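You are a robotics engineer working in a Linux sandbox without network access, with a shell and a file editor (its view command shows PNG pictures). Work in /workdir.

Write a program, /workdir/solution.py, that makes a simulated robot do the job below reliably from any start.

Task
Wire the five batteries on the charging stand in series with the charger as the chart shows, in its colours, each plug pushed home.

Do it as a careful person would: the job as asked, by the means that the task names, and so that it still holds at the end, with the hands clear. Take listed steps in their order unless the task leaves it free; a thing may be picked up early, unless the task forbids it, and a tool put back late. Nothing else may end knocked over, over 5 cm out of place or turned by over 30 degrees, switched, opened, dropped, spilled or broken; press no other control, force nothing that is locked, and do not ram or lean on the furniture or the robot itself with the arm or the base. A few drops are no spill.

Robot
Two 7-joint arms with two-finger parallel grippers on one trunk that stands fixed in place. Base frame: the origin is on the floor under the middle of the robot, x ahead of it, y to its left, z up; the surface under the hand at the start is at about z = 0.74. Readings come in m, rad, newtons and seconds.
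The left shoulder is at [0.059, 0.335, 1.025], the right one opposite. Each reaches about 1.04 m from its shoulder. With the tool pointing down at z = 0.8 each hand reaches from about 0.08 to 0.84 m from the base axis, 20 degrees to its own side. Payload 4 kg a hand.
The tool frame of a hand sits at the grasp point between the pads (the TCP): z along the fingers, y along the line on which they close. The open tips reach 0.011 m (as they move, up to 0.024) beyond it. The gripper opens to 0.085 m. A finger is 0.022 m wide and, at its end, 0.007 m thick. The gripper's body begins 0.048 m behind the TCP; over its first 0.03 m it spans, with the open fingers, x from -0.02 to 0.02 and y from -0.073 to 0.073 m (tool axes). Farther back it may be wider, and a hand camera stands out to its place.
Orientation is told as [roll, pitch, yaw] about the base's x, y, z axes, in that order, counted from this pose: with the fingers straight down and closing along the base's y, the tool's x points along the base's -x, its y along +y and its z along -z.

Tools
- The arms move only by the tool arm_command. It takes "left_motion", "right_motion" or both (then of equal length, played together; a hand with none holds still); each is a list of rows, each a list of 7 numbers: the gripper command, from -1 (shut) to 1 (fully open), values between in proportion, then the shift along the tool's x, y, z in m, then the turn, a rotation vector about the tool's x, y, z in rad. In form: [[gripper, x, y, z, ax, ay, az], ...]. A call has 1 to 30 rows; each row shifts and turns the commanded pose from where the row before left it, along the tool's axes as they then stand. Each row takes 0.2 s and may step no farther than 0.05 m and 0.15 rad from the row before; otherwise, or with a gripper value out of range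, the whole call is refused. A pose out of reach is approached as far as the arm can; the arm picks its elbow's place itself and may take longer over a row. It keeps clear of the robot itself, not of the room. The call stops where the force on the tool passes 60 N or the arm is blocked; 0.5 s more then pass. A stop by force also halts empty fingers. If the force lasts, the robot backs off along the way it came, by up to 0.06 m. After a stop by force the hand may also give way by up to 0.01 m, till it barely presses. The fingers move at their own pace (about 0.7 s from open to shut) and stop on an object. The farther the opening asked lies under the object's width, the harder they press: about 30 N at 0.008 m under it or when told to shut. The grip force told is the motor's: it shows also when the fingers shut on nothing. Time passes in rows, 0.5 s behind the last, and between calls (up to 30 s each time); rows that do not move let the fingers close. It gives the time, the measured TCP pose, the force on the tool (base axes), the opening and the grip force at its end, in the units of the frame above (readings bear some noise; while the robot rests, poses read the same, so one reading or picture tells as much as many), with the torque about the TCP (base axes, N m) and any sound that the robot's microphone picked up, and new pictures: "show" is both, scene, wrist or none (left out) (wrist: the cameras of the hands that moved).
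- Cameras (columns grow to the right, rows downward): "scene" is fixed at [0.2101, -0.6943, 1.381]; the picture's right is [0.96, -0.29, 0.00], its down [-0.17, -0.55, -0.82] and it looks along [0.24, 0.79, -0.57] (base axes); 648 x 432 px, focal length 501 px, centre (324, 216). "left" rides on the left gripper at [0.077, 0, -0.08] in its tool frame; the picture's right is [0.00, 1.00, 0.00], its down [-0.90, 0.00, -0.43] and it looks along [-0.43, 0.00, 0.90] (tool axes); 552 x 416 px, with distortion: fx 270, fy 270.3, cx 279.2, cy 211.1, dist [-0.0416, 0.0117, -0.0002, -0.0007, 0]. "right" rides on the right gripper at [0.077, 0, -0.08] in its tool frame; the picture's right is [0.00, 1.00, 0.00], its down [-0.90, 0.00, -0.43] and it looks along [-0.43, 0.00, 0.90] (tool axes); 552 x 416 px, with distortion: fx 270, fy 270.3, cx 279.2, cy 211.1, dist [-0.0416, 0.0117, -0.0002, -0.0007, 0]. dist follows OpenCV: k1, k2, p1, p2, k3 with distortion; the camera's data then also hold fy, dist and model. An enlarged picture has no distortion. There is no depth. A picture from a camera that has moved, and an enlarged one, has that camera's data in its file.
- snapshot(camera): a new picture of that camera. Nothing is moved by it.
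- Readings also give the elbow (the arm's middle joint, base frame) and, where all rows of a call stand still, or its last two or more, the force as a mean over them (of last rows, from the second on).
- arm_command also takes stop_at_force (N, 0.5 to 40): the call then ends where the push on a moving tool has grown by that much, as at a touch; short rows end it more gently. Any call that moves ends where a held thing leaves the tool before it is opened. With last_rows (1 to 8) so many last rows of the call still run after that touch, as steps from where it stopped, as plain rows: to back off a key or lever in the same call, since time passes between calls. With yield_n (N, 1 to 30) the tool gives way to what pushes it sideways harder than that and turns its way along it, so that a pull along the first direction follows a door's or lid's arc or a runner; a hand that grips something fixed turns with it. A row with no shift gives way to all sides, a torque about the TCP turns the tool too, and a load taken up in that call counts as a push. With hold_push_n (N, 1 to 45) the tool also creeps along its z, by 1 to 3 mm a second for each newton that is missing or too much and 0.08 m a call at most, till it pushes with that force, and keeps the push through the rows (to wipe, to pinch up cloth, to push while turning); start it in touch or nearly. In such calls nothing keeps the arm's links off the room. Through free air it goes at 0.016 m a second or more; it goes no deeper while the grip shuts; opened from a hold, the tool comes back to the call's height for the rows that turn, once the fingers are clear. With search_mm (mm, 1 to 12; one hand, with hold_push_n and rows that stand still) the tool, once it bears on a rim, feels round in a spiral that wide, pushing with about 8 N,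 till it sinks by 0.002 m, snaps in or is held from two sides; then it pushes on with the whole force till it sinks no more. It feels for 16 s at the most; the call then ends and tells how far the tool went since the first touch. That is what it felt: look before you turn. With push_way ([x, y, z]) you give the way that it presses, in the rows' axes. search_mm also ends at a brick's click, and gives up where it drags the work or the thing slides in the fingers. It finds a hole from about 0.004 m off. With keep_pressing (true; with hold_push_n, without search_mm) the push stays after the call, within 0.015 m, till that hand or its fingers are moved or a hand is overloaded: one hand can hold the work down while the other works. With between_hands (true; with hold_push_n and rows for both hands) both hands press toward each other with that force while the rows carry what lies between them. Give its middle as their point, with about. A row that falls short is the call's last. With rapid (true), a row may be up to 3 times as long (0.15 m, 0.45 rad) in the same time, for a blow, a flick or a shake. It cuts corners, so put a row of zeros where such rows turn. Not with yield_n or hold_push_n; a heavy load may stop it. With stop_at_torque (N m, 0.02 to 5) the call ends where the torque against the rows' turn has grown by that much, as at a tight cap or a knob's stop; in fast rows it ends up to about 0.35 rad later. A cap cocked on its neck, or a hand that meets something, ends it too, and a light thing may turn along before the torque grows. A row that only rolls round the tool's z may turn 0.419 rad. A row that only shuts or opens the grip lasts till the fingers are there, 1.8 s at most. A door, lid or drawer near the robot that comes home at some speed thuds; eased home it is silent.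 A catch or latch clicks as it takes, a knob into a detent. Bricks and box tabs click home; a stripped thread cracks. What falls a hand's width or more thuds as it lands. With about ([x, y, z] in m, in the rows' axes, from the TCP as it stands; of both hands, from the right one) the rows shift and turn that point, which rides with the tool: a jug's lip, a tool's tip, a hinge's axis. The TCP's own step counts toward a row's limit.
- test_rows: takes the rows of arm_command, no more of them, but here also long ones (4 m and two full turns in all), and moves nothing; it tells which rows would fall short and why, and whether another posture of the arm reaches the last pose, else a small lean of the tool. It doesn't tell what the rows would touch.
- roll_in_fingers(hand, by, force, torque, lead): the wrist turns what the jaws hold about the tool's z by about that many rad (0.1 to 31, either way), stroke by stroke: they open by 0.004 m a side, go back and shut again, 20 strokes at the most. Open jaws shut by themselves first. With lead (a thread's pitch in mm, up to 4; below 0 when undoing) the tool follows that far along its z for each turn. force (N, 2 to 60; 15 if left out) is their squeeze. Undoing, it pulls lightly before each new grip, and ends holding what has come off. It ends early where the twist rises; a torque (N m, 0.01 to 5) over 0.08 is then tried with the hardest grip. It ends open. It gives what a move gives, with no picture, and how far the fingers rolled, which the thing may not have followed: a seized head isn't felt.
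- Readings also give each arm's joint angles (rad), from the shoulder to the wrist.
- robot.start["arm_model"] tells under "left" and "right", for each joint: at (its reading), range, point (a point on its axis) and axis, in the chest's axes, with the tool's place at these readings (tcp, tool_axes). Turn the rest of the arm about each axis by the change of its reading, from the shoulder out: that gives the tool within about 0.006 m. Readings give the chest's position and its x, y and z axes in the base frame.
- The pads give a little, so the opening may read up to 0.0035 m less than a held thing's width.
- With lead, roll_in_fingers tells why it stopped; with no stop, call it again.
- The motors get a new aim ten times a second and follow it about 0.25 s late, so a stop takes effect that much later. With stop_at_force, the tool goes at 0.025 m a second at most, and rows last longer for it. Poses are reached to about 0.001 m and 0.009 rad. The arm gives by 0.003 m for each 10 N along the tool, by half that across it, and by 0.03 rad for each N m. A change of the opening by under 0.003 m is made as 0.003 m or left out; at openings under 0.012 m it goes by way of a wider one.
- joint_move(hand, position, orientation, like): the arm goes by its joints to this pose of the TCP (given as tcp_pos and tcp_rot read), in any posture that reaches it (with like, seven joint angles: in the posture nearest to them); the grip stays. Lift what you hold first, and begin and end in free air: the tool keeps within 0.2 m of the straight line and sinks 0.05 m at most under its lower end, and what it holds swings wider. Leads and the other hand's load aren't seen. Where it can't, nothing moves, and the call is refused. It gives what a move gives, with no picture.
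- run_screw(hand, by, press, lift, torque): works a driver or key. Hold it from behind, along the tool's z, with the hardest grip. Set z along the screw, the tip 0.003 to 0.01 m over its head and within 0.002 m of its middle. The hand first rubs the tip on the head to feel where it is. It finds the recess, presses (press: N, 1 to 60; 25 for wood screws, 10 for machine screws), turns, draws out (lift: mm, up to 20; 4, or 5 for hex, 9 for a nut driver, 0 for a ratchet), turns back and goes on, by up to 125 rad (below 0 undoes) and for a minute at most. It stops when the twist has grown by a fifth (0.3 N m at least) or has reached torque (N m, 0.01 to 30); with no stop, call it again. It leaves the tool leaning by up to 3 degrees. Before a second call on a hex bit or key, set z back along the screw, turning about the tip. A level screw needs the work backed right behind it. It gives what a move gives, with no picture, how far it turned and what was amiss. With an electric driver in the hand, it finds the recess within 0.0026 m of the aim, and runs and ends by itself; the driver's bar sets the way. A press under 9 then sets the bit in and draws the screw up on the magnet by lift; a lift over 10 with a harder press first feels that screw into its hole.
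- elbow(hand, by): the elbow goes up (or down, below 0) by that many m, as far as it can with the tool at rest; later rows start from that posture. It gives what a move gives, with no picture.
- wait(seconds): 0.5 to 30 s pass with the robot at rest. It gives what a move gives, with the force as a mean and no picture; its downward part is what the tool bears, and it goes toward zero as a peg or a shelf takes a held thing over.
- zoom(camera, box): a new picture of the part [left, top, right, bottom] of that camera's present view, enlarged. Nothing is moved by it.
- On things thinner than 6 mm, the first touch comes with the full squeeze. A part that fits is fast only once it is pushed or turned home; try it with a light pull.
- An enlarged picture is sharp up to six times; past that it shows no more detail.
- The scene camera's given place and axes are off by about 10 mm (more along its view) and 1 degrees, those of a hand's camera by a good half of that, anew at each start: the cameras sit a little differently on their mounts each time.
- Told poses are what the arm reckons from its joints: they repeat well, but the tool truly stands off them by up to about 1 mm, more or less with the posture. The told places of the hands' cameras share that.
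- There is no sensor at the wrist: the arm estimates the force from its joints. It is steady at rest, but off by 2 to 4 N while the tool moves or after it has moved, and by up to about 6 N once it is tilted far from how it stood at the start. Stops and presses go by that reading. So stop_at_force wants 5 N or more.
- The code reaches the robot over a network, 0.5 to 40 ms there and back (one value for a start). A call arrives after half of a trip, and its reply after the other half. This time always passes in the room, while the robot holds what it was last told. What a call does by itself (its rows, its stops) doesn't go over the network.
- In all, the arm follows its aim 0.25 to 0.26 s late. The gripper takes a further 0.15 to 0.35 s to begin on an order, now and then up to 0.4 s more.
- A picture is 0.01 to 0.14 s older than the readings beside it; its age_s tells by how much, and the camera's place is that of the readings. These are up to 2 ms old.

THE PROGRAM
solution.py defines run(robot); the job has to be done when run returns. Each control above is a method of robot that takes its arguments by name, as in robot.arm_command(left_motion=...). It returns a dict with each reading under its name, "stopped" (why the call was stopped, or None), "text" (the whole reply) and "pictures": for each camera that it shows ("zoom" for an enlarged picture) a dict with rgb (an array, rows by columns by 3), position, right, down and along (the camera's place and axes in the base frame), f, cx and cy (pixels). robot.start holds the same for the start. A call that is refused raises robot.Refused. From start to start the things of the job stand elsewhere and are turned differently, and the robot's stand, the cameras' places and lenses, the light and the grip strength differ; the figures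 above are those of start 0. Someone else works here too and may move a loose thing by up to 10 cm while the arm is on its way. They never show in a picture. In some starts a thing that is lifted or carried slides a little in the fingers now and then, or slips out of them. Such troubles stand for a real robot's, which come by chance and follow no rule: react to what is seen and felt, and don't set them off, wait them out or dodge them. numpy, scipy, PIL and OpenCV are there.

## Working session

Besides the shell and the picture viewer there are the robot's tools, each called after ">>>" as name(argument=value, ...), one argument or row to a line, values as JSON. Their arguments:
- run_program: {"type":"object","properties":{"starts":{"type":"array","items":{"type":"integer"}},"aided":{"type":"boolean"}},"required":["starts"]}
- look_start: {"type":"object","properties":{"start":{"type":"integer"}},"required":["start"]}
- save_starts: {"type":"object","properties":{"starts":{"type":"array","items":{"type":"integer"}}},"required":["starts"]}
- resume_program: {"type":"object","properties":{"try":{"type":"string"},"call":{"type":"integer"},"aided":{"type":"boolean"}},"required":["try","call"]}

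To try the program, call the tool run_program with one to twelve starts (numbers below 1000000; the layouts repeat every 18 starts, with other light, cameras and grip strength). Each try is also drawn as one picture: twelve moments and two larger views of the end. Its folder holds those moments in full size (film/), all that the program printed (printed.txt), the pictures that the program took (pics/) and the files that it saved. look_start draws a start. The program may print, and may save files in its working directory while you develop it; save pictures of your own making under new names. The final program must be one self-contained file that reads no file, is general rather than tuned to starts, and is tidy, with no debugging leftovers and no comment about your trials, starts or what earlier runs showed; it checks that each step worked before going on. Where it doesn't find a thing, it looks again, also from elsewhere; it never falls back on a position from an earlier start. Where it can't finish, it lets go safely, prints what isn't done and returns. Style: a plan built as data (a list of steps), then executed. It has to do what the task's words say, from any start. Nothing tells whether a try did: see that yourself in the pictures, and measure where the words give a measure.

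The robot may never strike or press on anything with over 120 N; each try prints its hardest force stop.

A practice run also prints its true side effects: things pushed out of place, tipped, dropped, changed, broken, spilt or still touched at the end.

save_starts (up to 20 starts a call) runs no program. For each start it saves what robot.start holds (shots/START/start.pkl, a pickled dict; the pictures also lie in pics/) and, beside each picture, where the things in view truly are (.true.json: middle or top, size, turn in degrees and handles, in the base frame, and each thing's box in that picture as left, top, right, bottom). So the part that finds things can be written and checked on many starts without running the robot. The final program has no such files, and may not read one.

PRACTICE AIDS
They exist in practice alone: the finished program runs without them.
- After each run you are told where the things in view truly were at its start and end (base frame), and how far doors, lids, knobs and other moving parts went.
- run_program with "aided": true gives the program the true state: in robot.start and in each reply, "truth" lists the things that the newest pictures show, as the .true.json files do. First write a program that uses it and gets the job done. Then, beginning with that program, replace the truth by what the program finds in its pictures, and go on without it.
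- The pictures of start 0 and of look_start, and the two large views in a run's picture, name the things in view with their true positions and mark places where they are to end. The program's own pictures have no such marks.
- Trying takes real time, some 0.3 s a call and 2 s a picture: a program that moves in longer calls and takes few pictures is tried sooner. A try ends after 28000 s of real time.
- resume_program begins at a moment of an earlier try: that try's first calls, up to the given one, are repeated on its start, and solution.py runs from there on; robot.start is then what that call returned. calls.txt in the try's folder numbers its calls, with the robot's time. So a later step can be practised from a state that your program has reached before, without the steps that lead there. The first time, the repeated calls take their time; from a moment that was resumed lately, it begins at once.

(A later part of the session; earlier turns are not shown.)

View /workdir/pics/m.png

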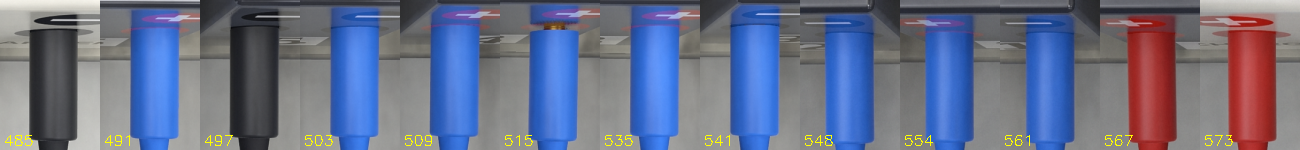

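```bash
cd /workdir && md5sum solution.py dev/solution_v033.py && python3 -m py_compile solution.py && echo compiled && wc -l solution.py && grep -nE "open\(|pickle|truth|imread|imwrite|np\.(load|save)" solution.py | head
```

```text
e66562bbc355f3d09c726583ed7ec649  solution.py
e66562bbc355f3d09c726583ed7ec649  dev/solution_v033.py
compiled
1646 solution.py
```

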